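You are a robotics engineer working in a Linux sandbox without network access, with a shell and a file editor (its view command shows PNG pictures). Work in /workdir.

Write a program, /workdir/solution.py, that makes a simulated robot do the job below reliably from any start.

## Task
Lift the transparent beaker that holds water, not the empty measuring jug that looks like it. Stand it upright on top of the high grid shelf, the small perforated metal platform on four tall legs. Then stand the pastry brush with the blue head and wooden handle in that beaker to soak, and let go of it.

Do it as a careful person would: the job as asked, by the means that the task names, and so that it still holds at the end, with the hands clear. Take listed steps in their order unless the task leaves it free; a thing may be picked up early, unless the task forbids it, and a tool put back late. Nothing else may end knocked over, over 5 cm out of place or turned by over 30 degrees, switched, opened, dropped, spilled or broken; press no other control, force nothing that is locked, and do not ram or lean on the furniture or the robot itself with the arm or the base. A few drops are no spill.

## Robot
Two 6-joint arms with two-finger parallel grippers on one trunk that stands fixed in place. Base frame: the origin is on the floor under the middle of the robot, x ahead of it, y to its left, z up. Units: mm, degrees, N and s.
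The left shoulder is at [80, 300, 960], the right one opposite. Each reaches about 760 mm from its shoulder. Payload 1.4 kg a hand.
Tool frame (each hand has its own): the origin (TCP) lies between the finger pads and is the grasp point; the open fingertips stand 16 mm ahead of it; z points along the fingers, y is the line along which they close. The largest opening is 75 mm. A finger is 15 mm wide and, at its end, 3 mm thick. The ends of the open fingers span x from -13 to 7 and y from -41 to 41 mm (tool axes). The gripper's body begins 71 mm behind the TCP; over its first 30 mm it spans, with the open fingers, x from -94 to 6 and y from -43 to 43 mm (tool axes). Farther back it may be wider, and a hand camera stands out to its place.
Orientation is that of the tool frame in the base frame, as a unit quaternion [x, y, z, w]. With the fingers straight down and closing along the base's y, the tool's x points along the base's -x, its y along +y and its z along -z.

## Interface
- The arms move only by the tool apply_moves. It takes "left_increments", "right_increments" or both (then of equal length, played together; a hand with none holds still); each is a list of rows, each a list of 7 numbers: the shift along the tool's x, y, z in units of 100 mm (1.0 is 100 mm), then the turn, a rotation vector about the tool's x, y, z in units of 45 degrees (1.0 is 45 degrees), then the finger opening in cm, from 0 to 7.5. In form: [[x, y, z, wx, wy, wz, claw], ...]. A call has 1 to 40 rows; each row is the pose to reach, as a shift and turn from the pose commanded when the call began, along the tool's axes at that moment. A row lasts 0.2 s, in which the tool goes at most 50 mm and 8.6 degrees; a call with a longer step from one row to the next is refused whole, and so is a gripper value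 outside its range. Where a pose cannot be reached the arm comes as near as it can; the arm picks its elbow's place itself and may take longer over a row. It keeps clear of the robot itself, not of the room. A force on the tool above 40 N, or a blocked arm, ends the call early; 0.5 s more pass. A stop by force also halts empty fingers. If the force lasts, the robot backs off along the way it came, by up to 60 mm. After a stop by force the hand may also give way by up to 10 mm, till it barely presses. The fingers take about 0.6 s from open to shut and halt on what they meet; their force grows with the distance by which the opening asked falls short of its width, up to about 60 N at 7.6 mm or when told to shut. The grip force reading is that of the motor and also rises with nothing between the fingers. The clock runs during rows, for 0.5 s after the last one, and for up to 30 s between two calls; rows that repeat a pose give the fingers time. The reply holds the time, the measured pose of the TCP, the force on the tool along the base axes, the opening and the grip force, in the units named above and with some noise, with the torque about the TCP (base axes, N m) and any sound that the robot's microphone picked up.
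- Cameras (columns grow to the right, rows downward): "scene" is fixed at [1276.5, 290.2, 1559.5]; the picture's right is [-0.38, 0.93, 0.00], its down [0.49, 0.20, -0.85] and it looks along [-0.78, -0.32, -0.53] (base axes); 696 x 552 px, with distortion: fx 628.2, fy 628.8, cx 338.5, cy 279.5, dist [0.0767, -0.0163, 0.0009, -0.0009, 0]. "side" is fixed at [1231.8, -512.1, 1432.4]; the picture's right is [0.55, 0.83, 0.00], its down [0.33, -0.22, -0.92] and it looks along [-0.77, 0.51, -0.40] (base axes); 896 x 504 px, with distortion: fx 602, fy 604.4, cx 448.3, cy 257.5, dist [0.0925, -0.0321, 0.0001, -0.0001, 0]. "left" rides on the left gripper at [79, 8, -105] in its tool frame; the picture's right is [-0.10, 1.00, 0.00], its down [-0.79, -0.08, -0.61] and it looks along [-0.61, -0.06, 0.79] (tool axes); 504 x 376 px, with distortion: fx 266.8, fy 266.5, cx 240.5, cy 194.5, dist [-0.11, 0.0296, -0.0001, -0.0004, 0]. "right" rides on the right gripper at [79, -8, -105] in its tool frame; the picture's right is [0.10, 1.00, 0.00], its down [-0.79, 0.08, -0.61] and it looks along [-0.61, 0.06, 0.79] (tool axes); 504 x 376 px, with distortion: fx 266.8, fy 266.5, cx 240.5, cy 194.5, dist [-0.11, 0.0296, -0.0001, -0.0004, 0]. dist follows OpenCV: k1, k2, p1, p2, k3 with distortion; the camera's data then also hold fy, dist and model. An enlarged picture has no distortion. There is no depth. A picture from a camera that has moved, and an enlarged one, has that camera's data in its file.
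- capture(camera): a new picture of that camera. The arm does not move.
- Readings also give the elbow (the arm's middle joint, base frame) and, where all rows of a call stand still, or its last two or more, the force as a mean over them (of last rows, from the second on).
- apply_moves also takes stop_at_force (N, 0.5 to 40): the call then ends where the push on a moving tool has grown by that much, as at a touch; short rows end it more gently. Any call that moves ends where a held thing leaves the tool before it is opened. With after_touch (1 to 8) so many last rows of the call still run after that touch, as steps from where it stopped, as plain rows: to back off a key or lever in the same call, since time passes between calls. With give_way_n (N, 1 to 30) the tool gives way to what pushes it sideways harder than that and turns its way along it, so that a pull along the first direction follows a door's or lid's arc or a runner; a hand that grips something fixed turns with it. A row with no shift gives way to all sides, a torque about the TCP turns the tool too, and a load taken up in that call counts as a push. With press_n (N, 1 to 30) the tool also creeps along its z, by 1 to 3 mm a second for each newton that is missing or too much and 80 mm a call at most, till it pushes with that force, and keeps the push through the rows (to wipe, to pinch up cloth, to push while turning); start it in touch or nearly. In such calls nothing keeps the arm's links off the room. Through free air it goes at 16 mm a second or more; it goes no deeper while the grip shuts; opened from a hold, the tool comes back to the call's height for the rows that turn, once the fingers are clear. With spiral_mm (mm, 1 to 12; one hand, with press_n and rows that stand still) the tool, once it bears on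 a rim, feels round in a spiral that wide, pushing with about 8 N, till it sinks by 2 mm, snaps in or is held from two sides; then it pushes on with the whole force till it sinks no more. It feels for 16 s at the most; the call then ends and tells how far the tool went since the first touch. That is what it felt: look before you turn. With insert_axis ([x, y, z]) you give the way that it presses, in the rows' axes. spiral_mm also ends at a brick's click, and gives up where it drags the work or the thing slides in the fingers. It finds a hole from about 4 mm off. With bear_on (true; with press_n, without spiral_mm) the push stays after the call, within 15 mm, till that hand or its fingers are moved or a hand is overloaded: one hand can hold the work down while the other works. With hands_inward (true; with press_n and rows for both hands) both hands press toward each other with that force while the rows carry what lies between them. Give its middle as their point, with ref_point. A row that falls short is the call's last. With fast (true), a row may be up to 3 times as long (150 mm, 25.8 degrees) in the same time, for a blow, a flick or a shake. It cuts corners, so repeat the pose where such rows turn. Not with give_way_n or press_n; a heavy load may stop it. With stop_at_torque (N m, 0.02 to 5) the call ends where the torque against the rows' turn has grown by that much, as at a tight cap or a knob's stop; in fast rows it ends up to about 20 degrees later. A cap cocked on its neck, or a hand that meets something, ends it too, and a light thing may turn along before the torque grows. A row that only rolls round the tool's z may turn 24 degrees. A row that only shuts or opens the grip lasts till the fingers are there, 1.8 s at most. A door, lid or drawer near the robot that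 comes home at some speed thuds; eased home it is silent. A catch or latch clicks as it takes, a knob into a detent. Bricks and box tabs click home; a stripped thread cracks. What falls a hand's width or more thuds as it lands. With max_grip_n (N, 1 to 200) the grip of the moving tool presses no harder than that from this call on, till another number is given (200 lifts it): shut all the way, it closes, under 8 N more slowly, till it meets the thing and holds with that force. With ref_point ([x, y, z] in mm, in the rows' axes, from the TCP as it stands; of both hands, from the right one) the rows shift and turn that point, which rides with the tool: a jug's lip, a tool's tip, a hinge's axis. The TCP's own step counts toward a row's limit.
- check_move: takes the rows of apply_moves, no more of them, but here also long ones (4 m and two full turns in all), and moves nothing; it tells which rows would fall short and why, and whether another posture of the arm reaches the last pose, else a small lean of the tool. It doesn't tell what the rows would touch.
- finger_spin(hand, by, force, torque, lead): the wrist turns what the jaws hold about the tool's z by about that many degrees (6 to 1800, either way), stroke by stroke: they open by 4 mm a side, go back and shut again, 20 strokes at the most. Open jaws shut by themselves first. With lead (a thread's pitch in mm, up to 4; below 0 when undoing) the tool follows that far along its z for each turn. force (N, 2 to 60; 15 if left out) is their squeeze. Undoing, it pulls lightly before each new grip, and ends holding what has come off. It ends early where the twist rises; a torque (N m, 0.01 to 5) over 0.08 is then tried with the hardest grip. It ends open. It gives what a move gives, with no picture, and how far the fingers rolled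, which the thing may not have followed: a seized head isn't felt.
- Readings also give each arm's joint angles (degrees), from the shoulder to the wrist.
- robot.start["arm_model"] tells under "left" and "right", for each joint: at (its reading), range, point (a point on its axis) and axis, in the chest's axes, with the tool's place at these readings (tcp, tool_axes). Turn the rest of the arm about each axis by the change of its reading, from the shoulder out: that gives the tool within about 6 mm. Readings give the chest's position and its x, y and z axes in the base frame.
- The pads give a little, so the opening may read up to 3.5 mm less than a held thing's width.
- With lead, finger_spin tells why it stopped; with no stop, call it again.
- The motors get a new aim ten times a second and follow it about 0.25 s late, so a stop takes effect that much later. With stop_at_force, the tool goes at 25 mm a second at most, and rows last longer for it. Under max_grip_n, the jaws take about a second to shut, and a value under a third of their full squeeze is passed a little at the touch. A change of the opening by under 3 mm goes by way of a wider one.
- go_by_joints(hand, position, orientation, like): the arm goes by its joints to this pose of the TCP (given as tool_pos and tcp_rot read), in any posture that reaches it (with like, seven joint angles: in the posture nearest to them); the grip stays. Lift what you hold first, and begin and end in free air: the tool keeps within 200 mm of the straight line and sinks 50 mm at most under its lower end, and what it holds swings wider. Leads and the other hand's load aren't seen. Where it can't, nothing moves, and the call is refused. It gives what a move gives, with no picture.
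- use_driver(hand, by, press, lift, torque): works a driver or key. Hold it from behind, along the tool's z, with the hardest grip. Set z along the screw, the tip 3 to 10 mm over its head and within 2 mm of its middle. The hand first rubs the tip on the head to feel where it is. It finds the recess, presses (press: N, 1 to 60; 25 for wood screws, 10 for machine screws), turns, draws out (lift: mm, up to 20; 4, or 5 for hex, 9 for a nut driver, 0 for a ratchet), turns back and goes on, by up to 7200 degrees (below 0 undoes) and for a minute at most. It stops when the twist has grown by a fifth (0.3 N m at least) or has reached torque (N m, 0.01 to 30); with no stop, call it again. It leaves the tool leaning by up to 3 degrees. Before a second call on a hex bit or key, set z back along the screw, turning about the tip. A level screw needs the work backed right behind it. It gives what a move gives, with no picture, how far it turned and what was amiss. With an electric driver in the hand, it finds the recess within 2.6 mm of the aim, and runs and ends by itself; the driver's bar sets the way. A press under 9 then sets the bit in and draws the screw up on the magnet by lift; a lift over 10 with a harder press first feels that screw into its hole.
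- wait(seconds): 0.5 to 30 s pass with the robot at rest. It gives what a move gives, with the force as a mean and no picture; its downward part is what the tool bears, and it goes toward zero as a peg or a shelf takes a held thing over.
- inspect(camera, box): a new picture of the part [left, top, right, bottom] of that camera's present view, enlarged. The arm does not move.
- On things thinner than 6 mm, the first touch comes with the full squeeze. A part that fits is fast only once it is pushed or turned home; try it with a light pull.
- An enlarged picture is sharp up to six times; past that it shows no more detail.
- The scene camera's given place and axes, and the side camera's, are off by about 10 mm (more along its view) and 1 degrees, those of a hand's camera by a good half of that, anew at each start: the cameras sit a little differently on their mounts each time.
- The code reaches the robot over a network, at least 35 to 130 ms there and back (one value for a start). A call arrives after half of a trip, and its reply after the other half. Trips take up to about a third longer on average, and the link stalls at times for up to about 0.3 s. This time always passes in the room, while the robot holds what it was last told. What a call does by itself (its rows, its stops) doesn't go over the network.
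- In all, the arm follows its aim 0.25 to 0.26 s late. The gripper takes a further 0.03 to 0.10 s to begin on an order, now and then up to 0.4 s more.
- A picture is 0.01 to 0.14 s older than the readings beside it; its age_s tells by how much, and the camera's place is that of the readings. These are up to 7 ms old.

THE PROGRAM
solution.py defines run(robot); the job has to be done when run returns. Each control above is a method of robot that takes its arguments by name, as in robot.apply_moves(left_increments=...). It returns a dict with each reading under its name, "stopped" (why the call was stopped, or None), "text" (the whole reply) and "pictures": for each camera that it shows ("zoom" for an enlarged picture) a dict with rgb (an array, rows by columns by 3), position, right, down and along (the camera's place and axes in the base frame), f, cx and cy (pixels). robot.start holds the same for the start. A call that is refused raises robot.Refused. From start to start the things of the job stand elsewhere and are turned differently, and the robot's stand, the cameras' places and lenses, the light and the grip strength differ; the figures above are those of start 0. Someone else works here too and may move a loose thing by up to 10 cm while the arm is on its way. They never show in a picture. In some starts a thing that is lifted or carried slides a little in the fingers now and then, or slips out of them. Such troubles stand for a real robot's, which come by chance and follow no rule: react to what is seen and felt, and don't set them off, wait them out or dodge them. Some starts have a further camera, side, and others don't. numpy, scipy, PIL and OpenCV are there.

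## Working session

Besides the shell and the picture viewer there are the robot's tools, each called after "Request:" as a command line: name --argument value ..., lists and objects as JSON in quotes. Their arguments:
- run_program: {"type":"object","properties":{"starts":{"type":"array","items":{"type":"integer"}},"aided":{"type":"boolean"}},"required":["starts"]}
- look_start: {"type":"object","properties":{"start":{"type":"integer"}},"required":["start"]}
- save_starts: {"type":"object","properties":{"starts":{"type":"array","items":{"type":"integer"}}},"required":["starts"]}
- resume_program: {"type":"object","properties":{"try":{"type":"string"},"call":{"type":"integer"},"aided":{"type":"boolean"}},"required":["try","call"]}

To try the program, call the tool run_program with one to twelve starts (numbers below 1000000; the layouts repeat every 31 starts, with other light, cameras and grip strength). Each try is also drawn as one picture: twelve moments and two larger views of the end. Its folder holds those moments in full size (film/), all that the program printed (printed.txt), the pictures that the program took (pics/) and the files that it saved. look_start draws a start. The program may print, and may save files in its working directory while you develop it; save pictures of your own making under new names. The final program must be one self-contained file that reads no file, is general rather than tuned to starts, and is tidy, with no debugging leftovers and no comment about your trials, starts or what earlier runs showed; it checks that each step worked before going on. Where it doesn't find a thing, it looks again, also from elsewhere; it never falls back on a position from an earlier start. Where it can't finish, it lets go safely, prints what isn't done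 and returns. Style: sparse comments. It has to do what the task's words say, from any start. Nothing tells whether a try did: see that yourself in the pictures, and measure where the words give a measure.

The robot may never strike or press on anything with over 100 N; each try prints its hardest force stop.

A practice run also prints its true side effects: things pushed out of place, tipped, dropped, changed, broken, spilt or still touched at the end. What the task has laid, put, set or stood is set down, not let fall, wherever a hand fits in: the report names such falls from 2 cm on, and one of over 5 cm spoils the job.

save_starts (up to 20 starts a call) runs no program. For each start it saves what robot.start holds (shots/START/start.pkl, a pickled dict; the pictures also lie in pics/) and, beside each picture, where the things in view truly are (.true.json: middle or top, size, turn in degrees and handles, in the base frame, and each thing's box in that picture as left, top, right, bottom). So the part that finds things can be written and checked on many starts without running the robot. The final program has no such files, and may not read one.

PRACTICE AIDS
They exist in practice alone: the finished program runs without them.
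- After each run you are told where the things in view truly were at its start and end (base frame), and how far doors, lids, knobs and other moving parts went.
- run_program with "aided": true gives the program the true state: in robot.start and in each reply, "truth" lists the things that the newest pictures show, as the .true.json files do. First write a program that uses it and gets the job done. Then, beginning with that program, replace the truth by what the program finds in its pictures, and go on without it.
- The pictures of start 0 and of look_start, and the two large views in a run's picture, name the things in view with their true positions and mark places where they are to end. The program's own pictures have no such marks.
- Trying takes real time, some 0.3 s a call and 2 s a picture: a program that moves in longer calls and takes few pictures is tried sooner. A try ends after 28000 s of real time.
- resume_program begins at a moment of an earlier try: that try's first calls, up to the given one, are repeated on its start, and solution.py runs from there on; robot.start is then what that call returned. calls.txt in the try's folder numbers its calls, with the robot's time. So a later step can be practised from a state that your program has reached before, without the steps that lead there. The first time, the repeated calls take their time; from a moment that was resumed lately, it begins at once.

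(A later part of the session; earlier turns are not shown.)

```bash
cd /workdir && ls && wc -l src/*.py && cat build.sh && cat src/a_kin.py src/b_vis.py
```

```text
__pycache__
build.sh
dev.py
fake.py
mont.py
pics
runs
shots
solution.py
src
start0
summ.py
tmp
  156 src/a_kin.py
  190 src/b_vis.py
  128 src/c_body.py
  132 src/d_arm.py
  199 src/f_scene.py
  128 src/g_match.py
   76 src/h_survey.py
  279 src/k_beaker.py
   53 src/kin.py
  140 src/m_brush.py
   29 src/mv0.py
  135 src/vis0.py
 1645 total
#!/bin/bash
# usage: build.sh extra.py ...   (modules + extras -> solution.py)
cd /workdir; cat src/[a-x]_*.py "$@" > solution.py; python3 -m py_compile solution.py
"""Stands the beaker of water on the high grid shelf, then stands the pastry brush in it."""
import copy
from types import SimpleNamespace

import cv2
import numpy as np
from scipy import ndimage
from scipy.optimize import least_squares
from scipy.spatial import cKDTree
from scipy.spatial.distance import cdist
from scipy.spatial.transform import Rotation

UP = np.array([0., 0., 1.])
HANDS = ('left', 'right')


class Trouble(Exception):
    """A step did not work."""


# ---------------------------------------------------------------- geometry

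def length(v):
    return np.linalg.norm(v, axis=-1)


def unit(v):
    return np.asarray(v, float) / np.maximum(length(v), 1e-9)[..., None]


def dot(a, b):
    return (a * b).sum(-1)


def apply(R, v):
    return (R @ np.asarray(v, float)[..., None])[..., 0]


def inverse(R):
    return np.swapaxes(R, -1, -2)


def rotv(v):
    v = np.asarray(v, float)
    return Rotation.from_rotvec(v.reshape(-1, 3)).as_matrix().reshape(v.shape + (3,))


def logm(R):
    return Rotation.from_matrix(R.reshape(-1, 3, 3)).as_rotvec().reshape(R.shape[:-1])


def spin(axis, deg):
    return rotv(np.asarray(axis, float) * np.radians(deg)[..., None])


def angle(a, b):
    return np.degrees(np.arccos(np.clip(dot(unit(a), unit(b)), -1, 1)))


def heading(deg):
    a = np.radians(deg)
    return np.stack([np.cos(a), np.sin(a), 0 * a], -1)


def bearing(v):
    return np.degrees(np.arctan2(v[..., 1], v[..., 0]))


def wrap(value, period=360.):
    return (value + period / 2) % period - period / 2


def combos(*values):
    return [v.ravel().astype(float) for v in np.meshgrid(*values, indexing='ij')]


def tool_rot(yaw, pitch, roll=0.):
    """Fingers point to heading yaw, pitch degrees below level; roll 0 has the camera underneath."""
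    yaw, pitch, roll = np.broadcast_arrays(*[np.asarray(v, float) for v in (yaw, pitch, roll)])
    p, r = np.radians(pitch)[..., None], np.radians(roll)[..., None]
    z, y = heading(yaw) * np.cos(p) - UP * np.sin(p), heading(yaw + 90)
    x = np.cross(y, z) * np.cos(r) + y * np.sin(r)
    return np.stack([x, np.cross(z, x), z], -1)


# ---------------------------------------------------------------- the arms' build

BASE = {'left': np.array([60., 300., 960.]), 'right': np.array([60., -300., 960.])}
UPPER, FORE, BEND, WRIST = 264., 252.2, 13.77, 74.
REACH_OUT = np.array([44., 0., 166.7])
Q_LOW = np.array([-100., -60., 26., -83., -82., -106.])
Q_HIGH = np.array([100., 110., 150., 83., 82., 106.])
LINK_KG = np.array([1.47, .98, .47, .4, .7])


def ik(hand, p, R):
    """Joint angles for a tool pose, and by how much it lies beyond the arm's reach."""
    w = p - R @ REACH_OUT - BASE[hand]
    a = bearing(w)
    e, n, z = heading(a), heading(a + 90), R[..., 2]
    s = (np.arctan2(dot(z, e), z[..., 2]) + np.pi / 2) % (2 * np.pi) - np.pi / 2
    x0 = np.cross(n, e * np.sin(s)[..., None] + UP * np.cos(s)[..., None])
    q5 = np.arcsin(np.clip(dot(z, n), -1, 1))
    q6 = np.arctan2(dot(np.cross(x0, R[..., 0]), z), dot(x0, R[..., 0]))
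    r, h = dot(w, e) - 20 - WRIST * np.sin(s), w[..., 2] - WRIST * np.cos(s)
    span = np.hypot(r, h)
    bend = np.arccos(np.clip((span ** 2 - UPPER ** 2 - FORE ** 2) / (2 * UPPER * FORE), -1, 1))
    q2 = np.arctan2(r, h) - np.arctan2(FORE * np.sin(bend), UPPER + FORE * np.cos(bend))
    q3 = bend + np.radians(BEND)
    return np.degrees(np.stack([np.radians(a), q2, q3, s - q2 - q3, q5, q6], -1)), span - UPPER - FORE


def chain(hand, q):
    q = np.asarray(q, float)
    e, n, t = heading(q[..., 0]), heading(q[..., 0] + 90), np.radians(q)[..., None]

    def way(a):
        return e * np.sin(a) + UP * np.cos(a)

    shoulder = BASE[hand] + 20 * e
    elbow = shoulder + UPPER * way(t[..., 1, :])
    knuckle = elbow + FORE * way(t[..., 1, :] + t[..., 2, :] - np.radians(BEND))
    d = way(t[..., 1, :] + t[..., 2, :] + t[..., 3, :])
    z, x0 = d * np.cos(t[..., 4, :]) + n * np.sin(t[..., 4, :]), np.cross(n, d)
    x = x0 * np.cos(t[..., 5, :]) + np.cross(z, x0) * np.sin(t[..., 5, :])
    R = np.stack([x, np.cross(z, x), z], -1)
    wrist = knuckle + WRIST * d
    return dict(shoulder=shoulder, elbow=elbow, knuckle=knuckle, wrist=wrist, n=n, x0=x0, R=R,
                p=wrist + R @ REACH_OUT)


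def fk(hand, q):
    c = chain(hand, q)
    return c['p'], c['R']


def slack(q):
    """Degrees left to the nearest joint limit."""
    return np.minimum(q - Q_LOW, Q_HIGH - q).min(-1)


def torques(hand, q, kg=0., at=(0., 0., 0.), links=LINK_KG):
    """What the arm's weight and a load at a point of the tool frame put on the joints, in N m."""
    c = chain(hand, q)
    R, wrist = c['R'], c['wrist']
    weights = [(c['shoulder'] + c['elbow']) / 2, (c['elbow'] + c['knuckle']) / 2,
               (c['knuckle'] + wrist) / 2 - 20 * c['x0'], wrist + 10 * R[..., 2], wrist + R @ [3., 0., 80.],
               c['p'] + R @ np.asarray(at, float)]
    masses = np.r_[links, kg]
    joints = [(c['shoulder'], c['n']), (c['elbow'], c['n']), (c['knuckle'], c['n']), (wrist, -c['x0']),
              (wrist, R[..., 2])]
    out = [0 * wrist[..., 0]]
    for j, (origin, axis) in enumerate(joints):
        lever = sum(m * (w - origin) for m, w in zip(masses[j:], weights[j:]))
        out.append(.00981 * (lever[..., 0] * axis[..., 1] - lever[..., 1] * axis[..., 0]))
    return np.stack(out, -1)

# ---------------------------------------------------------------- pictures

PITCH, SHELF_HOLES, SHELF_HALF = 12.7, 12, 76.
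SHELF_RISE, PLATE_THICK = 168., 13.


class View:
    """A picture with its camera: R holds right, down and along as columns."""

    def __init__(self, pic):
        self.rgb = np.ascontiguousarray(pic['rgb'])
        self.p = np.array(pic['position'], float)
        u, _, vt = np.linalg.svd(np.column_stack([pic['right'], pic['down'], pic['along']]))
        self.R = u @ vt
        self.f = np.array([pic['f'], pic.get('fy', pic['f'])], float)
        self.c = np.array([pic['cx'], pic['cy']], float)
        self.dist = np.array(pic.get('dist', np.zeros(5)), float)
        self.size = np.array(self.rgb.shape[1::-1])
        self.gray = cv2.cvtColor(self.rgb, cv2.COLOR_RGB2GRAY).astype(np.float32)

    def pixel(self, d):
        z = np.maximum(d[..., 2], 1e-3)
        x, y = np.clip(d[..., 0] / z, -3, 3), np.clip(d[..., 1] / z, -3, 3)
        k1, k2, p1, p2, _ = self.dist
        r = np.minimum(x * x + y * y, 2.)
        g = 1 + k1 * r + k2 * r * r
        return np.stack([x * g + 2 * p1 * x * y + p2 * (r + 2 * x * x),
                         y * g + p1 * (r + 2 * y * y) + 2 * p2 * x * y], -1) * self.f + self.c

    def project(self, P):
        return self.pixel((np.asarray(P, float) - self.p) @ self.R)

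    def normal(self, uv):
        n = (np.asarray(uv, float).reshape(-1, 1, 2) - self.c) / self.f
        return cv2.undistortPointsIter(n, np.eye(3), self.dist, None, None, (3, 20, 1e-6)).reshape(-1, 2)

    def rays(self, uv):
        n = self.normal(uv)
        return unit(np.c_[n, np.ones(len(n))] @ self.R.T)

    def on_level(self, uv, z):
        d = self.rays(uv)
        return self.p + d * ((z - self.p[2]) / np.minimum(d[:, 2:], -1e-3))

    def holds(self, uv, margin=0):
        return ((uv >= margin) & (uv <= self.size - 1 - margin)).all(-1)


def sample(img, uv):
    flat = np.ascontiguousarray(uv.reshape(-1, 2), np.float32)
    flat = np.resize(flat, (-(-len(flat) // 4096), 4096, 2))
    out = cv2.remap(img, flat, None, cv2.INTER_LINEAR, borderMode=cv2.BORDER_REPLICATE)
    return out.reshape((-1,) + img.shape[2:])[:uv.size // 2].reshape(uv.shape[:-1] + img.shape[2:])


def peak(profile, offsets):
    """Place and height of each row's maximum, between the samples."""
    k = np.clip(profile.argmax(1), 1, len(offsets) - 2)
    a, b, c = (profile[np.arange(len(k)), k + i] for i in (-1, 0, 1))
    shift = np.clip((a - c) / np.minimum(2 * (a - 2 * b + c), -1e-9), -1, 1)
    return offsets[k] + shift * (offsets[1] - offsets[0]), b


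def find_holes(view, size, dark):
    img = cv2.GaussianBlur(cv2.resize(view.rgb, None, fx=2, fy=2, interpolation=cv2.INTER_CUBIC), (0, 0), 1)
    if dark:
        img = cv2.cvtColor(img, cv2.COLOR_RGB2GRAY)
        kernel = cv2.getStructuringElement(cv2.MORPH_ELLIPSE, (size, size))
        ground = cv2.morphologyEx(img, cv2.MORPH_CLOSE, kernel).astype(np.float32)
        d = (ground - img) / (ground + 10) / 2
    else:
        ground = cv2.medianBlur(img, size).astype(np.float32)
        d = length(img - ground) / (length(ground) + 20)
    top = cv2.dilate(d, np.ones((size // 2 | 1, size // 2 | 1)))
    _, _, st, mid = cv2.connectedComponentsWithStats(((d > .06) & (d > .5 * top)).astype(np.uint8))
    ok = (st[:, 4] >= size * size / 60) & (st[:, 4] < size * size) & (st[:, 4] > .3 * st[:, 2] * st[:, 3])
    return (mid[ok] + .5) / 2 - .5


class Grid:
    """A level patch of perforation: its axes and one point of it in the camera's frame."""

    def __init__(self, view, cells, seen, flat):
        A = np.linalg.lstsq(np.c_[cells, np.ones(len(cells))], flat, rcond=None)[0]
        quarter = np.round(np.arctan2(A[0, 1] - A[1, 0], A[0, 0] + A[1, 1]) / (np.pi / 2))
        cells = np.round(cells @ spin(UP, 90 * quarter)[:2, :2].T).astype(int)
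        cells -= cells.min(0)
        n = SHELF_HOLES
        count = np.zeros(cells.max(0) + 2 * n + 1)
        count[tuple((cells + n).T)] = 1
        count = ndimage.uniform_filter(count, n, mode='constant') * n * n
        second, best = np.sort(count.ravel())[-2:]
        self.whole = best > 100 and best - second > 3.5 and best > .88 * len(cells)
        if self.whole:
            cells = cells - (np.array(np.unravel_index(count.argmax(), count.shape)) - n - .5)
            keep = np.abs(cells).max(1) < n / 2
            cells, seen, flat = cells[keep], seen[keep], flat[keep]
        else:
            cells = cells - np.round(cells.mean(0))
        self.points = X = np.c_[cells * PITCH, np.zeros(len(cells))]
        height = PITCH / np.sqrt(abs(np.linalg.det(A[:2])))

        def misfit(v):
            d = (X + v[3:]) @ (rotv(v[:3]) @ view.R)
            return ((d[:, :2] / d[:, 2:] - seen) * view.f).ravel()

        fit = least_squares(misfit, np.r_[0, 0, 0, (flat * height - X[:, :2]).mean(0), -height],
                            loss='cauchy', f_scale=.3, x_scale=[.01] * 3 + [3] * 3)
        self.axes = (rotv(fit.x[:3]) @ view.R).T
        self.spot = self.axes @ fit.x[3:]
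        self.rms = np.sqrt(np.mean(fit.fun ** 2))
        self.doubt = np.degrees(np.sqrt(np.diag(np.linalg.pinv(fit.jac.T @ fit.jac))[:3])) * self.rms


def find_grids(view, size=17, dark=True, least=45):
    uv = find_holes(view, size, dark)
    if len(uv) >= least:
        uv = uv[view.rays(uv)[:, 2] < -.12]
    if len(uv) < least:
        return []
    d, seen = view.rays(uv), view.normal(uv)
    flat = d[:, :2] / -d[:, 2:]
    tree, used, grids = cKDTree(flat), np.zeros(len(uv), bool), []
    seed = np.array([(i, j) for i in (-1, 0, 1) for j in (-1, 0, 1)], float)
    near = tree.query(flat, 7)[1]
    for i in np.argsort(d[:, 2]):
        if used[i]:
            continue
        steps = flat[near[i, 1:]] - flat[i]
        a, across = steps[0], steps[0, ::-1] * [-1, 1]
        b = steps[np.argmin(length(steps - across))]
        miss, members = tree.query(flat[i] + seed @ np.array([a, b]))
        if length(b - across) > .6 * length(a) or miss.max() > .22 * length(a) or used[members].any():
            continue
        cells = seed
        for _ in range(14):
            H = cv2.findHomography(seen[members], cells)[0]
            if H is None:
                break
            exact = cv2.perspectiveTransform(seen[None], H)[0]
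            whole = np.round(exact)
            fits = (length(exact - whole) < .14) & ~used
            fits[fits] = cKDTree(cells).query(whole[fits], p=np.inf)[0] <= 2
            grew = fits.sum() > len(members)
            if fits.sum() >= 9:
                cells, members = whole[fits], np.flatnonzero(fits)
            if not grew:
                break
        inner = cKDTree(cells).query_ball_point(cells, 1.5, return_length=True) >= 4
        cells, members = cells[inner], members[inner]
        if len(members) >= least:
            used[members] = True
            grids.append(Grid(view, cells, seen[members], flat[members]))
    return grids


# Outline of the fully open left gripper in its tool frame; the right one is its mirror image.
FINGER_OUT = np.array([[6, 41.3, 10], [6, 42.7, 2], [6, 44.2, -6], [6, 46.2, -14], [6, 49.5, -22],
                       [6, 52.9, -30], [6, 56.3, -38]])
FINGER_IN = np.array([[-10, 38.3, 13], [-16, 38.7, 8], [-22, 38.9, 2], [-28, 39.4, -4], [-34, 39.9, -10],
                      [-42, 40.5, -19]])


def fit_mount(view, hand):
    """How far a hand's camera, placed in the tool frame, sits off, from where it sees the open fingers."""
    def both(one, slide):
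        return np.r_[one, one * [1, -1, 1], slide] * [1, 1 if hand == 'left' else -1, 1]

    P = both(np.r_[FINGER_OUT, FINGER_IN, [[6, 39.5, 15.6]]], [[6, y, -63.8] for y in (24, 18, 12)])
    out = both(np.r_[[[0, 1, 0]] * 7, [[0, -1, 0]] * 6, [[.79, 0, .61]]], [[0, 0, 1]] * 3)
    along = unit(both(np.r_[np.gradient(FINGER_OUT, axis=0), np.gradient(FINGER_IN, axis=0), [[0, 1, 0]]],
                      [[0, 1, 0]] * 3))
    warm = np.sqrt(np.maximum(view.rgb.astype(np.float32) @ np.float32([.6, .6, -.7]), 1))
    uv = view.project(P)
    n = unit(view.project(P + .1 * along) - uv)[:, ::-1] * [1, -1]
    n *= np.sign(dot(n, view.project(P + .1 * out) - uv))[:, None]
    shifts = np.mgrid[-13:13.1:1, -13:13.1:1, -27:27.1:2].reshape(3, -1).T @ view.R.T
    uv, soft = view.project(P - shifts[:, None]), cv2.GaussianBlur(warm, (0, 0), 1.2)
    x = shifts[np.tanh((sample(soft, uv + 2 * n) - sample(soft, uv - 2 * n)) / 1.5).sum(1).argmax()]
    soft = cv2.GaussianBlur(warm, (0, 0), .8)
    for reach in (5, 4, 3):
        t, uv = np.arange(-reach, reach + .1, .5), view.project(P - x)
        line = uv[:, None] + n[:, None] * t[:, None]
        d, height = peak(sample(soft, line + .7 * n[:, None]) - sample(soft, line - .7 * n[:, None]), t)
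        fit = least_squares(lambda x: (dot(view.project(P - x) - uv, n) - d) * (height > .15), x,
                            loss='cauchy', f_scale=reach / 4)
        x = fit.x
    return x, np.mean((np.abs(fit.fun) < 1.5) & (height > .15))
```

```bash
cd /workdir && cat src/c_body.py src/d_arm.py
```

```text
# ---------------------------------------------------------------- clearances

# Balls (x, y, z, radius) in the tool frame; a finger's y counts from its pad.
FINGER_BALLS = np.array([[2, 2, 12, 4], [-9, 2, 12, 4], [1, 3, -2, 5], [-20, 3, -2, 5], [0, 6, -20, 7],
                         [-19, 6, -22, 8], [-38, 5, -21, 6], [-3, 11, -42, 11], [-30, 11, -44, 12],
                         [-58, 9, -43, 10], [-6, 15, -66, 15], [-34, 15, -66, 15], [-60, 12, -62, 12],
                         [-84, 12, -60, 12]], float)
PALM_BALLS = np.array([[-8, 30, -80, 16], [-8, -30, -80, 16], [-8, 0, -80, 16], [-80, 30, -80, 16],
                       [-80, -30, -80, 16], [-44, 32, -80, 16], [-44, -32, -80, 16], [-85, 0, -95, 21],
                       [-44, 0, -100, 32], [-44, 0, -135, 32], [-44, 0, -167, 34], [5, 3, -118, 10],
                       [30, 3, -117, 10], [55, 3, -116, 10], [87, 7, -115, 21]], float)
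FINGERS = 2 * len(FINGER_BALLS)
TOOL_BALLS = FINGERS + len(PALM_BALLS)
ARM_BALLS = TOOL_BALLS + 10


def tool_balls(hand, opening):
    finger = FINGER_BALLS + [0, opening / 2, 0, 0]
    return np.r_[finger, finger * [1, -1, 1, 1], PALM_BALLS * [1, 1 if hand == 'left' else -1, 1, 1]]


def balls(hand, q, opening, held=None):
    """Centres and radii of balls that fill the fingers, the palm, the arm and what it holds, in this order."""
    c, tool = chain(hand, q), tool_balls(hand, opening)
    rest = [(c['wrist'] - 68 * c['x0'], 42), ((c['wrist'] + c['knuckle']) / 2 - 25 * c['x0'], 40), (c['knuckle'], 47)]
    back = c['elbow'] - c['knuckle']
    hump = 55 * np.cross(c['n'], unit(back))
    rest += [(c['knuckle'] + t * (back + hump), 40) for t in (.2, .38, .56, .74)]
    rest += [(c['elbow'] + .3 * hump, 72)] + [(c['elbow'] + t * (c['shoulder'] - c['elbow']), 45) for t in (.3, .55)]
    load = np.c_[held.at(held.BALLS[:, :3]), held.BALLS[:, 3]] if held else np.zeros((0, 4))
    p, turn = c['p'][..., None, :], inverse(c['R'])
    centres = [p + tool[:, :3] @ turn, np.stack([centre for centre, _ in rest], -2), p + load[:, :3] @ turn]
    return np.concatenate(centres, -2), np.r_[tool[:, 3], [r for _, r in rest], load[:, 3]]


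def from_box(P, low, high):
    d = np.maximum(np.asarray(low) - P, P - np.asarray(high))
    return length(np.maximum(d, 0)) + np.minimum(d.max(-1), 0)


def from_post(P, foot, radius, top):
    side, above = length(P[..., :2] - foot[:2]) - radius, P[..., 2] - top
    return np.hypot(np.maximum(side, 0), np.maximum(above, 0)) + np.minimum(np.maximum(side, above), 0)


def from_rod(P, a, b, radius):
    a, way = np.asarray(a, float), np.subtract(b, a)
    return length(P - a - np.clip(dot(P - a, way) / dot(way, way), 0, 1)[..., None] * way) - radius


def ring(radius, height, turns):
    return heading(turns) * radius + UP * height


class Thing:
    """A rigid thing with its own frame."""

    def __init__(self, p, R):
        self.p, self.R = np.array(p, float), np.array(R, float)

    def at(self, local):
        return self.p + np.asarray(local, float) @ self.R.T

    def away(self, P):
        return self.distance((P - self.p) @ self.R)

    def rated(self, rate):
        return rate(self.p[None], self.R[None])[0]

    def carried(self, p, R):
        return type(self)(p + R @ self.p, R @ self.R)

    def seen_from(self, p, R):
        return type(self)((self.p - p) @ R, R.T @ self.R)


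class Beaker(Thing):
    """Origin in the middle of the foot, z up, x towards the spout."""
    HEIGHT, FOOT, RIM, HANDLE, ROD = 110., 43., 55., 86.5, 8.5
    KG, MIDDLE = .35, (-5., 0., 35.)
    MARKS = np.r_[ring(60, 110, np.arange(0, 360, 60)), [[0, 0, 0], [-90, 0, 20], [-90, 0, 110]]]
    BALLS = np.r_[np.c_[ring(33, 11, np.arange(0, 360, 30)), np.full(12, 11)],
                  np.c_[ring(43, 96, np.arange(0, 360, 30)), np.full(12, 14)],
                  [[0, 0, 55, 49], [62, 0, 101, 10], [-86.5, 0, 27, 9], [-86.5, 0, 60, 9], [-86.5, 0, 99, 11]]]

    @classmethod
    def wall(cls, height):
        return cls.FOOT + (cls.RIM - cls.FOOT) * np.clip(height / cls.HEIGHT, 0, 1)

    @classmethod
    def from_wall(cls, P):
        over = np.maximum(P[..., 2] - cls.HEIGHT + 2, 0)
        return np.hypot(length(P[..., :2]) - cls.wall(P[..., 2]), over) - 2

    @classmethod
    def from_bridge(cls, P):
        return np.minimum(from_box(P, [-98, -10.5, 104], [-55, 10.5, 109]), from_rod(P, [-55, 0, 94], [-74, 0, 104], 5))

    @classmethod
    def from_spout(cls, P):
        return from_rod(P, [44, 0, 92], [62, 0, 102], 10)

    @classmethod
    def from_handle(cls, P):
        return from_rod(P, [-cls.HANDLE, 0, 24], [-cls.HANDLE, 0, 100], cls.ROD)

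    @classmethod
    def distance(cls, P):
        return np.min([cls.from_wall(P), cls.from_bridge(P), cls.from_spout(P), cls.from_handle(P)], 0)


class Brush(Thing):
    """Origin at the bristles' tip, x along the handle, z out of the flat side."""
    LONG, HEAD, WIDE, THICK = 206., 58., 35., 11.
    KG, MIDDLE = .03, (80., 0., 0.)
    MARKS = np.array([[0, -20, 0], [0, 20, 0], [58, -20, 0], [58, 20, 0], [110, 0, 0], [160, 0, 0], [210, 0, 0]], float)
    BALLS = np.array([[x, y, 0, 6] for x in (6, 29, 52) for y in (-12, 12)]
                     + [[x, 0, 0, 7] for x in range(70, 200, 16)], float)

    @classmethod
    def width(cls, x):
        return np.interp(x, [58, 85, 120, 160, 195], [25, 20, 16, 16, 17.5])

    @classmethod
    def distance(cls, P):
        return np.minimum(from_box(P, [0, -17.5, -5.5], [cls.HEAD, 17.5, 5.5]),
                          from_box(P, [cls.HEAD, -10, -4.5], [cls.LONG, 10, 4.5]))


# ---------------------------------------------------------------- one arm

# What the readings leave out: joint offsets, base shift, base tilt, camera shift, camera turn, joint softness.
USUAL = np.array([.15, -.3, .3, 0, 0, 0, 1.3, -1.6, -2, 0, -.9, 0, 0, 1, -.1, -.3, 0, .85, .9, .7, 1.35])
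SPREAD = np.array([.45, .5, .4, 3.3, 2, 2.8, 2.5, 3.2, 1.6, .3, .5, .8, .5, .7, .45, .3, .4, .25, .25, .25, .5])
REST = np.array([0., 26.6, 93.2, 60., 0., 0.])
SAG = np.array([0., .06, .06, .35, .35, .35])  # degrees per N m that the readings do not show
GIVE = np.array([0., .66, .66, 3.8, 3.8, 3.8])  # degrees per N m of load that they do show
DRAG = np.array([.22, .68, .38, .38, .28, .28])  # degrees by which friction holds a joint back
NO_LOAD = (0., (0., 0., 0.))


class Arm:
    """Moves one arm. Poses and angles are the true ones, unless they are called read."""

    def __init__(self, robot, hand):
        self.robot, self.hand, self.errors = robot, hand, USUAL.copy()
        self.claw, self.held, self.trim, self.known = 75., None, np.zeros(6), False
        self.take(robot.start)
        self.aim = self.want = self.read
        self.way = np.zeros(6)
        p, R = fk(hand, self.read)
        self.lens = View(robot.start['pictures'][hand])
        self.lens.p, self.lens.R = (self.lens.p - p) @ R, R.T @ self.lens.R
        self.lens.p = self.lens.p + fit_mount(self.lens, hand)[0]

    def take(self, reply):
        R = Rotation.from_quat(reply[self.hand + '_tcp_rot']).as_matrix()
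        self.read = ik(self.hand, np.array(reply[self.hand + '_tool_pos'], float), R)[0]
        self.opening, self.force = reply[self.hand + '_opening'], np.array(reply[self.hand + '_force'], float)
        self.stopped = reply.get('stopped')

    def load(self):
        return (self.held.KG, self.held.at(self.held.MIDDLE)) if self.held else NO_LOAD

    def stand(self, x):
        slip = fk(self.hand, REST + np.r_[0, 0, 0, x[3:6]])[0] - fk(self.hand, REST)[0]
        return BASE[self.hand] + x[6:9] - slip, rotv(np.radians([x[9], x[10], 0]))

    def bend(self, q, x, load):
        return x[:6] + SAG * torques(self.hand, q, *load) * np.r_[1, x[17:21], 1]

    def true(self, read, x, load):
        p, R = fk(self.hand, read + self.bend(read, x, load))
        origin, tilt = self.stand(x)
        return origin + (p - BASE[self.hand]) @ tilt.T, tilt @ R

    def camera(self, p, R, x):
        return p + R @ (self.lens.p + x[11:14]), R @ rotv(np.radians(x[14:17])) @ self.lens.R

    def as_read(self, p, R):
        origin, tilt = self.stand(self.errors)
        q = ik(self.hand, BASE[self.hand] + (p - origin) @ tilt, tilt.T @ R)[0]
        return q - self.bend(q, self.errors, self.load())

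    def pose(self):
        return self.true(self.read, self.errors, self.load())

    def joints(self):
        return ik(self.hand, *self.pose())[0]

    def solve(self, p, R):
        """Joint angles for a pose, and the degrees that they keep from the limits."""
        q = ik(self.hand, p, R)[0]
        return q, np.minimum(slack(q), slack(self.as_read(p, R)))

    def send(self, aims, **options):
        (p0, R0), (p, R) = fk(self.hand, self.aim), fk(self.hand, aims)
        rows = np.c_[(p - p0) @ R0 / 100, logm(R0.T @ R) / (np.pi / 4), np.full(len(aims), self.claw / 10)]
        self.take(self.robot.apply_moves(**{self.hand + '_increments': rows.tolist()}, **options))
        self.aim = aims[-1]
        if self.stopped:
            self.aim = self.want = self.read
            self.trim, self.way = np.zeros(6), np.zeros(6)
            raise Trouble(f'the {self.hand} arm was stopped: {self.stopped}')

    def lead(self, read):
        """How far ahead of a posture the motors must aim to hold it."""
        return self.trim + DRAG * self.way - GIVE * torques(self.hand, read, *self.load(), 0 * LINK_KG)

    def play(self, reads):
        aims, extra = [], self.aim - self.want - self.lead(self.want)
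        for k, read in enumerate(reads):
            self.way = np.clip(self.way + np.clip((read - self.want) / .08, -1, 1), -1, 1)
            self.want = read
            aims.append(read + self.lead(read) + extra * max(0, 1 - (k + 1) / min(6, len(reads) - 2)))
        self.send(np.array(aims))

    def follow(self, p, R, speed=1.):
        """Goes smoothly through closely spaced poses, the first of which is about the present one."""
        read = self.as_read(p, R)
        read += (self.want - read[0]) * np.linspace(1, 0, len(read))[:, None]
        lag = np.abs(np.diff(ik(self.hand, p, R)[0] - read, axis=0)).max(1)
        p, R = fk(self.hand, read)
        times = np.max([np.abs(np.diff(read, axis=0)).max(1) / 20, length(np.diff(p, axis=0)) / 100, lag / 3,
                        np.degrees(length(logm(inverse(R[:-1]) @ R[1:]))) / 17], 0) / speed + 1e-4
        clock = np.r_[0, np.cumsum(times)]
        parts = int(clock[-1] / 4.7) + 1
        for k in range(parts):
            u = np.linspace(0, 1, int(7.5 * clock[-1] / parts) + 3)[1:]
            u = np.r_[u, [1] * (3 if k == parts - 1 else 0)]
            when = (k + u * u * (3 - 2 * u)) * clock[-1] / parts
            self.play(np.stack([np.interp(when, clock, joint) for joint in read.T], 1))

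    def line(self, p, R, speed=.5):
        self.follow(*between(*self.pose(), p, R), speed)

    def settle(self, p, R, within=1.):
        """Takes out the error at which the soft joints come to rest."""
        for _ in range(5):
            now, turned = self.pose()
            if length(now - p) < within and np.degrees(length(logm(turned.T @ R))) < .6 * within:
                break
            self.want = self.as_read(p, R)
            short = self.want - self.read
            self.way = np.clip(self.way + short / .15, -1, 1)
            self.trim = np.clip(self.trim + .8 * short, -3, 3)
            self.play(np.array([self.want] * 5))

    def grip(self, opening, force=200.):
        self.claw = opening
        self.send(np.array([self.aim] * 7), max_grip_n=force)

    def rest(self, seconds=.5):
        self.take(self.robot.wait(seconds=seconds))


def between(p0, R0, p1, R1, count=30):
    t = np.linspace(0, 1, count)[:, None]
    return p0 + t * (p1 - p0), R0 @ rotv(t * logm(R0.T @ R1))
```

```bash
cd /workdir && cat src/f_scene.py
```

```text
# ---------------------------------------------------------------- the room, as far as it has been seen

class Scene:
    def __init__(self, robot):
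        self.robot, self.rng = robot, np.random.default_rng(0)
        self.arms = [Arm(robot, hand) for hand in HANDS]
        self.views = []
        self.shelf = self.plate = self.beaker = self.brush = None
        self.been_high = False  # whether the beaker may have got onto the shelf

    def other(self, arm):
        return self.arms[arm is self.arms[0]]

    def table(self):
        return self.shelf.p[2] - SHELF_RISE - PLATE_THICK

    def look(self, arm):
        arm.rest(1.5 if arm.read[2] < 50 else .5)
        view = View(self.robot.capture(camera=arm.hand)['pictures'][arm.hand])
        view.arm, view.read, view.load, view.opening = arm, arm.read, arm.load(), arm.opening
        view.grids = [grid for grid in find_grids(view) if grid.rms < .35]
        prepare(view, arm.hand, arm.lens)
        self.views.append(view)
        self.place_views()
        if view.grids:
            self.calibrate()
        return view

    def place_views(self):
        for view in self.views:
            arm = view.arm
            view.p, view.R = arm.camera(*arm.true(view.read, arm.errors, view.load), arm.errors)

    def calibrate(self):
        """Fits the shelf's place and both arms' errors to all the perforation seen so far."""
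        seen = [(view, grid, view.p + view.R @ grid.spot) for view in self.views for grid in view.grids]
        if self.shelf is None:
            lowest = min(spot[2] for _, _, spot in seen)
            tops = [Thing(spot, spin(UP, bearing(view.R @ grid.axes[:, 0]))) for view, grid, spot in seen
                    if grid.whole and abs(spot[2] - lowest - SHELF_RISE) < 40]
            if not tops:
                return
            self.shelf = tops[0]
        marks = {arm: [] for arm in self.arms}
        for view, grid, spot in seen:
            drop = SHELF_RISE * (spot[2] < self.shelf.p[2] - SHELF_RISE / 2)
            if abs(spot[2] + drop - self.shelf.p[2]) < 70 and not view.load[0]:
                centred = grid.whole and length((spot - self.shelf.p)[:2]) < 90
                weight = 1 / np.r_[np.hypot(.12, 3 * grid.doubt), 1, 1, 1] * [1, 1, 1, centred, centred, 1]
                marks[view.arm].append((view.read, grid.spot, grid.axes, drop * UP,
                                        weight * np.interp(view.read[2], [28, 45], [.25, 1])))
                view.arm.known |= centred
        marks = {arm: [np.array(column) for column in zip(*rows)] for arm, rows in marks.items() if rows}
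        n = len(USUAL)
        start = np.r_[self.arms[0].errors, self.arms[1].errors, self.shelf.p, bearing(self.shelf.R[:, 0])]
        usual, spread = np.r_[USUAL, USUAL, start[-4:]], np.r_[SPREAD, SPREAD, 100, 100, 100, 30]

        def misfit(x):
            out = []
            for arm, (read, spots, axes, drops, weights) in marks.items():
                errors = x[n * self.arms.index(arm):][:n]
                p, R = arm.camera(*arm.true(read, errors, NO_LOAD), errors)
                axes = R @ axes
                out.append(weights * np.c_[np.degrees(axes[:, :2, 2]), wrap(bearing(axes[..., 0]) - x[-1], 90),
                                           p + apply(R, spots) + drops - x[-4:-1]])
            return np.r_[np.concatenate(out).ravel(), (x - usual) / spread]

        x = least_squares(misfit, start, x_scale=spread, loss='soft_l1', f_scale=2.5, ftol=1e-4, max_nfev=30).x
        self.arms[0].errors, self.arms[1].errors = x[:n], x[n:2 * n]
        self.shelf = Thing(x[-4:-1], spin(UP, x[-1]))
        self.place_views()
        holes = np.concatenate([view.p + (grid.spot + grid.points @ grid.axes.T) @ view.R.T for view, grid, _ in seen])
        holes = (holes - self.shelf.p) @ self.shelf.R
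        holes = holes[(np.abs(holes[:, 2] + SHELF_RISE) < 8) & (np.abs(holes[:, :2]).max(1) > SHELF_HALF + 15)]
        if len(holes):
            self.plate = np.r_[holes.min(0)[:2] - 8, -999], np.r_[holes.max(0)[:2] + 8, -SHELF_RISE]

    def from_fixtures(self, P):
        if self.shelf is None:
            return from_box(P, [470, -2000, 0], [2000, 2000, 1080])
        local = (P - self.shelf.p) @ self.shelf.R
        d = np.minimum(from_box(local, [-SHELF_HALF, -SHELF_HALF, -999], [SHELF_HALF, SHELF_HALF, 0]),
                       P[..., 2] - self.table())
        return d if self.plate is None else np.minimum(d, from_box(local, *self.plate))

    def from_things(self, P, but=None):
        """Distance to the beaker and the brush, or to where they might be while their places aren't known."""
        d, held = np.full(P.shape[:-1], np.inf), [type(arm.held) for arm in self.arms]
        for thing, kind, tall in ((self.beaker, Beaker, Beaker.HEIGHT + PLATE_THICK), (self.brush, Brush, Brush.THICK)):
            if thing is not None and thing is not but:
                d = np.minimum(d, thing.away(P))
            elif thing is None and kind not in held and self.shelf is not None:
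                d = np.minimum(d, P[..., 2] - self.table() - tall)
                if kind is Beaker and self.been_high:
                    d = np.minimum(d, from_post(P, self.shelf.p, 110, self.shelf.p[2] + Beaker.HEIGHT))
        return d

    def from_arm(self, P, arm):
        centres, radii = balls(arm.hand, arm.joints(), arm.opening, arm.held)
        return (cdist(P.reshape(-1, 3), centres) - radii).min(1).reshape(P.shape[:-1])

    def gaps(self, arm, q, opening, held=None, but=None, alone=False):
        """The clearance of each ball of the arm and of what it holds."""
        P, radii = balls(arm.hand, q, opening, held)
        d = np.minimum(self.from_fixtures(P), self.from_things(P, but))
        d[..., :TOOL_BALLS] = np.minimum(d[..., :TOOL_BALLS], P[..., :TOOL_BALLS, 0] - 170)
        return (d if alone else np.minimum(d, self.from_arm(P, self.other(arm)))) - radii

    def route(self, start, goal, spread, gaps, margins):
        """Waypoints from start to goal that keep their distance, or gain it near the ends."""
        ends = np.array([start, goal])
        at_ends = gaps(ends)

        def clear(a, b, count):
            path = a[..., None, :] + np.linspace(0, 1, count)[:, None] * (b - a)[..., None, :]
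            ramp = at_ends - 2 + .4 * margin * length((path[..., None, :] - ends) / spread)
            return (gaps(path) >= np.minimum(margin, ramp.min(-1))).all(-1)

        def shortened(way):
            way = np.concatenate([np.linspace(a, b, 4)[:-1] for a, b in zip(way, way[1:])] + [way[-1:]])
            kept = [0]
            while kept[-1] < len(way) - 1:
                free = np.flatnonzero(clear(way[kept[-1]], way[kept[-1] + 1:], 36))
                kept.append(kept[-1] + 1 + free.max(initial=0))
            return way[kept]

        for margin in margins:
            if clear(start, goal, 48):
                return ends
            trees = [[start]], [[goal]]
            for k in range(24):
                mine, theirs = trees[k % 2], trees[1 - k % 2]
                tips, far = (np.array([branch[-1] for branch in tree]) for tree in (mine, theirs))
                aims = start + self.rng.uniform(-.2, 1.2, (40, 1)) * (goal - start)
                aims += self.rng.normal(size=aims.shape) * spread * self.rng.uniform(.2, 1.3, (40, 1))
                near = cdist(aims / spread, tips / spread).argmin(1)
                steps = aims - tips[near]
                aims = tips[near] + steps / np.maximum(length(steps / spread) / self.rng.uniform(.3, 1.3, 40), 1)[:, None]
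                grown = [mine[j] + [aim] for j, aim, ok in zip(near, aims, clear(tips[near], aims, 8)) if ok]
                if not grown:
                    continue
                mine += grown
                tips = np.array([branch[-1] for branch in grown])
                near = cdist(tips / spread, far / spread).argmin(1)
                ways = [np.array(grown[j] + theirs[near[j]][::-1])[::1 - 2 * (k % 2)]
                        for j in np.flatnonzero(clear(tips, far[near], 28))]
                if ways:
                    way = min(ways, key=lambda way: length(np.diff(way, axis=0) / spread).sum())
                    return shortened(shortened(way)[::-1])[::-1]
        return None

    def travel(self, arm, goal, speed=1.):
        def gaps(q):
            return np.minimum(self.gaps(arm, q, arm.opening, arm.held).min(-1), 50 + 20 * slack(q))

        way = self.route(arm.joints(), goal, np.array([25., 30, 30, 35, 35, 45]), gaps, (45, 25, 10))
        if way is None:
            raise Trouble(f'no free way for the {arm.hand} arm')
        arm.trim = np.zeros(6)
        for a, b in zip(way, way[1:]):
            arm.follow(*fk(arm.hand, np.linspace(a, b, 60)), speed)

    def view_from(self, arm, targets, far=(190, 340), steep=(30, 85), earlier=()):
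        """Looks at the targets with shut fingers, from a place and posture unlike those of earlier views."""
        middle = targets.mean(0)
        q = self.rng.uniform([-40, -20, 45, -70, -70, -100], [40, 70, 125, 72, 70, 100], (80000, 6))
        q[:, 0] += bearing(middle - BASE[arm.hand])
        p, R = fk(arm.hand, q)
        eye = p + R @ arm.lens.p
        span, rise = length(eye - middle), 90 - angle(eye - middle, UP)
        ok = (span > far[0]) & (span < far[1]) & (rise > steep[0]) & (rise < steep[1])
        q, p, R, eye = q[ok], p[ok], R[ok], eye[ok]
        uv = arm.lens.pixel((targets - eye[:, None]) @ (R @ arm.lens.R))
        shown = (arm.lens.holds(uv, 14) & (uv[..., 1] < 160 + 1.1 * np.abs(uv[..., 0] - 245))).mean(1)
        ok = (shown > .6) & (arm.solve(p, R)[1] > 3)
        q, eye, shown = q[ok], eye[ok], shown[ok]
        if not len(q):
            return None
        lines = targets + (eye[:, None] - targets) * np.linspace(.15, .9, 8)[:, None, None, None]
        blocked = self.from_arm(lines, self.other(arm)) < 8
        if self.shelf is not None:
            blocked |= self.from_fixtures(lines) < 0
        score = 8 * (shown - blocked.any(0).mean(-1)) - length(eye - middle) / 200 - length(q - arm.joints()) / 200
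        if earlier:
            score += np.minimum(np.min([angle(eye - middle, view.p - middle) for view in earlier], 0), 50) / 30
            score += np.minimum(np.min([length(q - view.read) for view in earlier], 0), 90) / 80
        score[self.gaps(arm, q, 0., arm.held).min(-1) < (28 if arm.known else 40)] = -np.inf
        for k in np.argsort(-score)[:4]:
            if score[k] > -np.inf:
                if arm.claw and not arm.held:
                    arm.grip(0.)
                try:
                    self.travel(arm, q[k])
                    return self.look(arm)
                except Trouble as trouble:
                    print(trouble)
        return None
```

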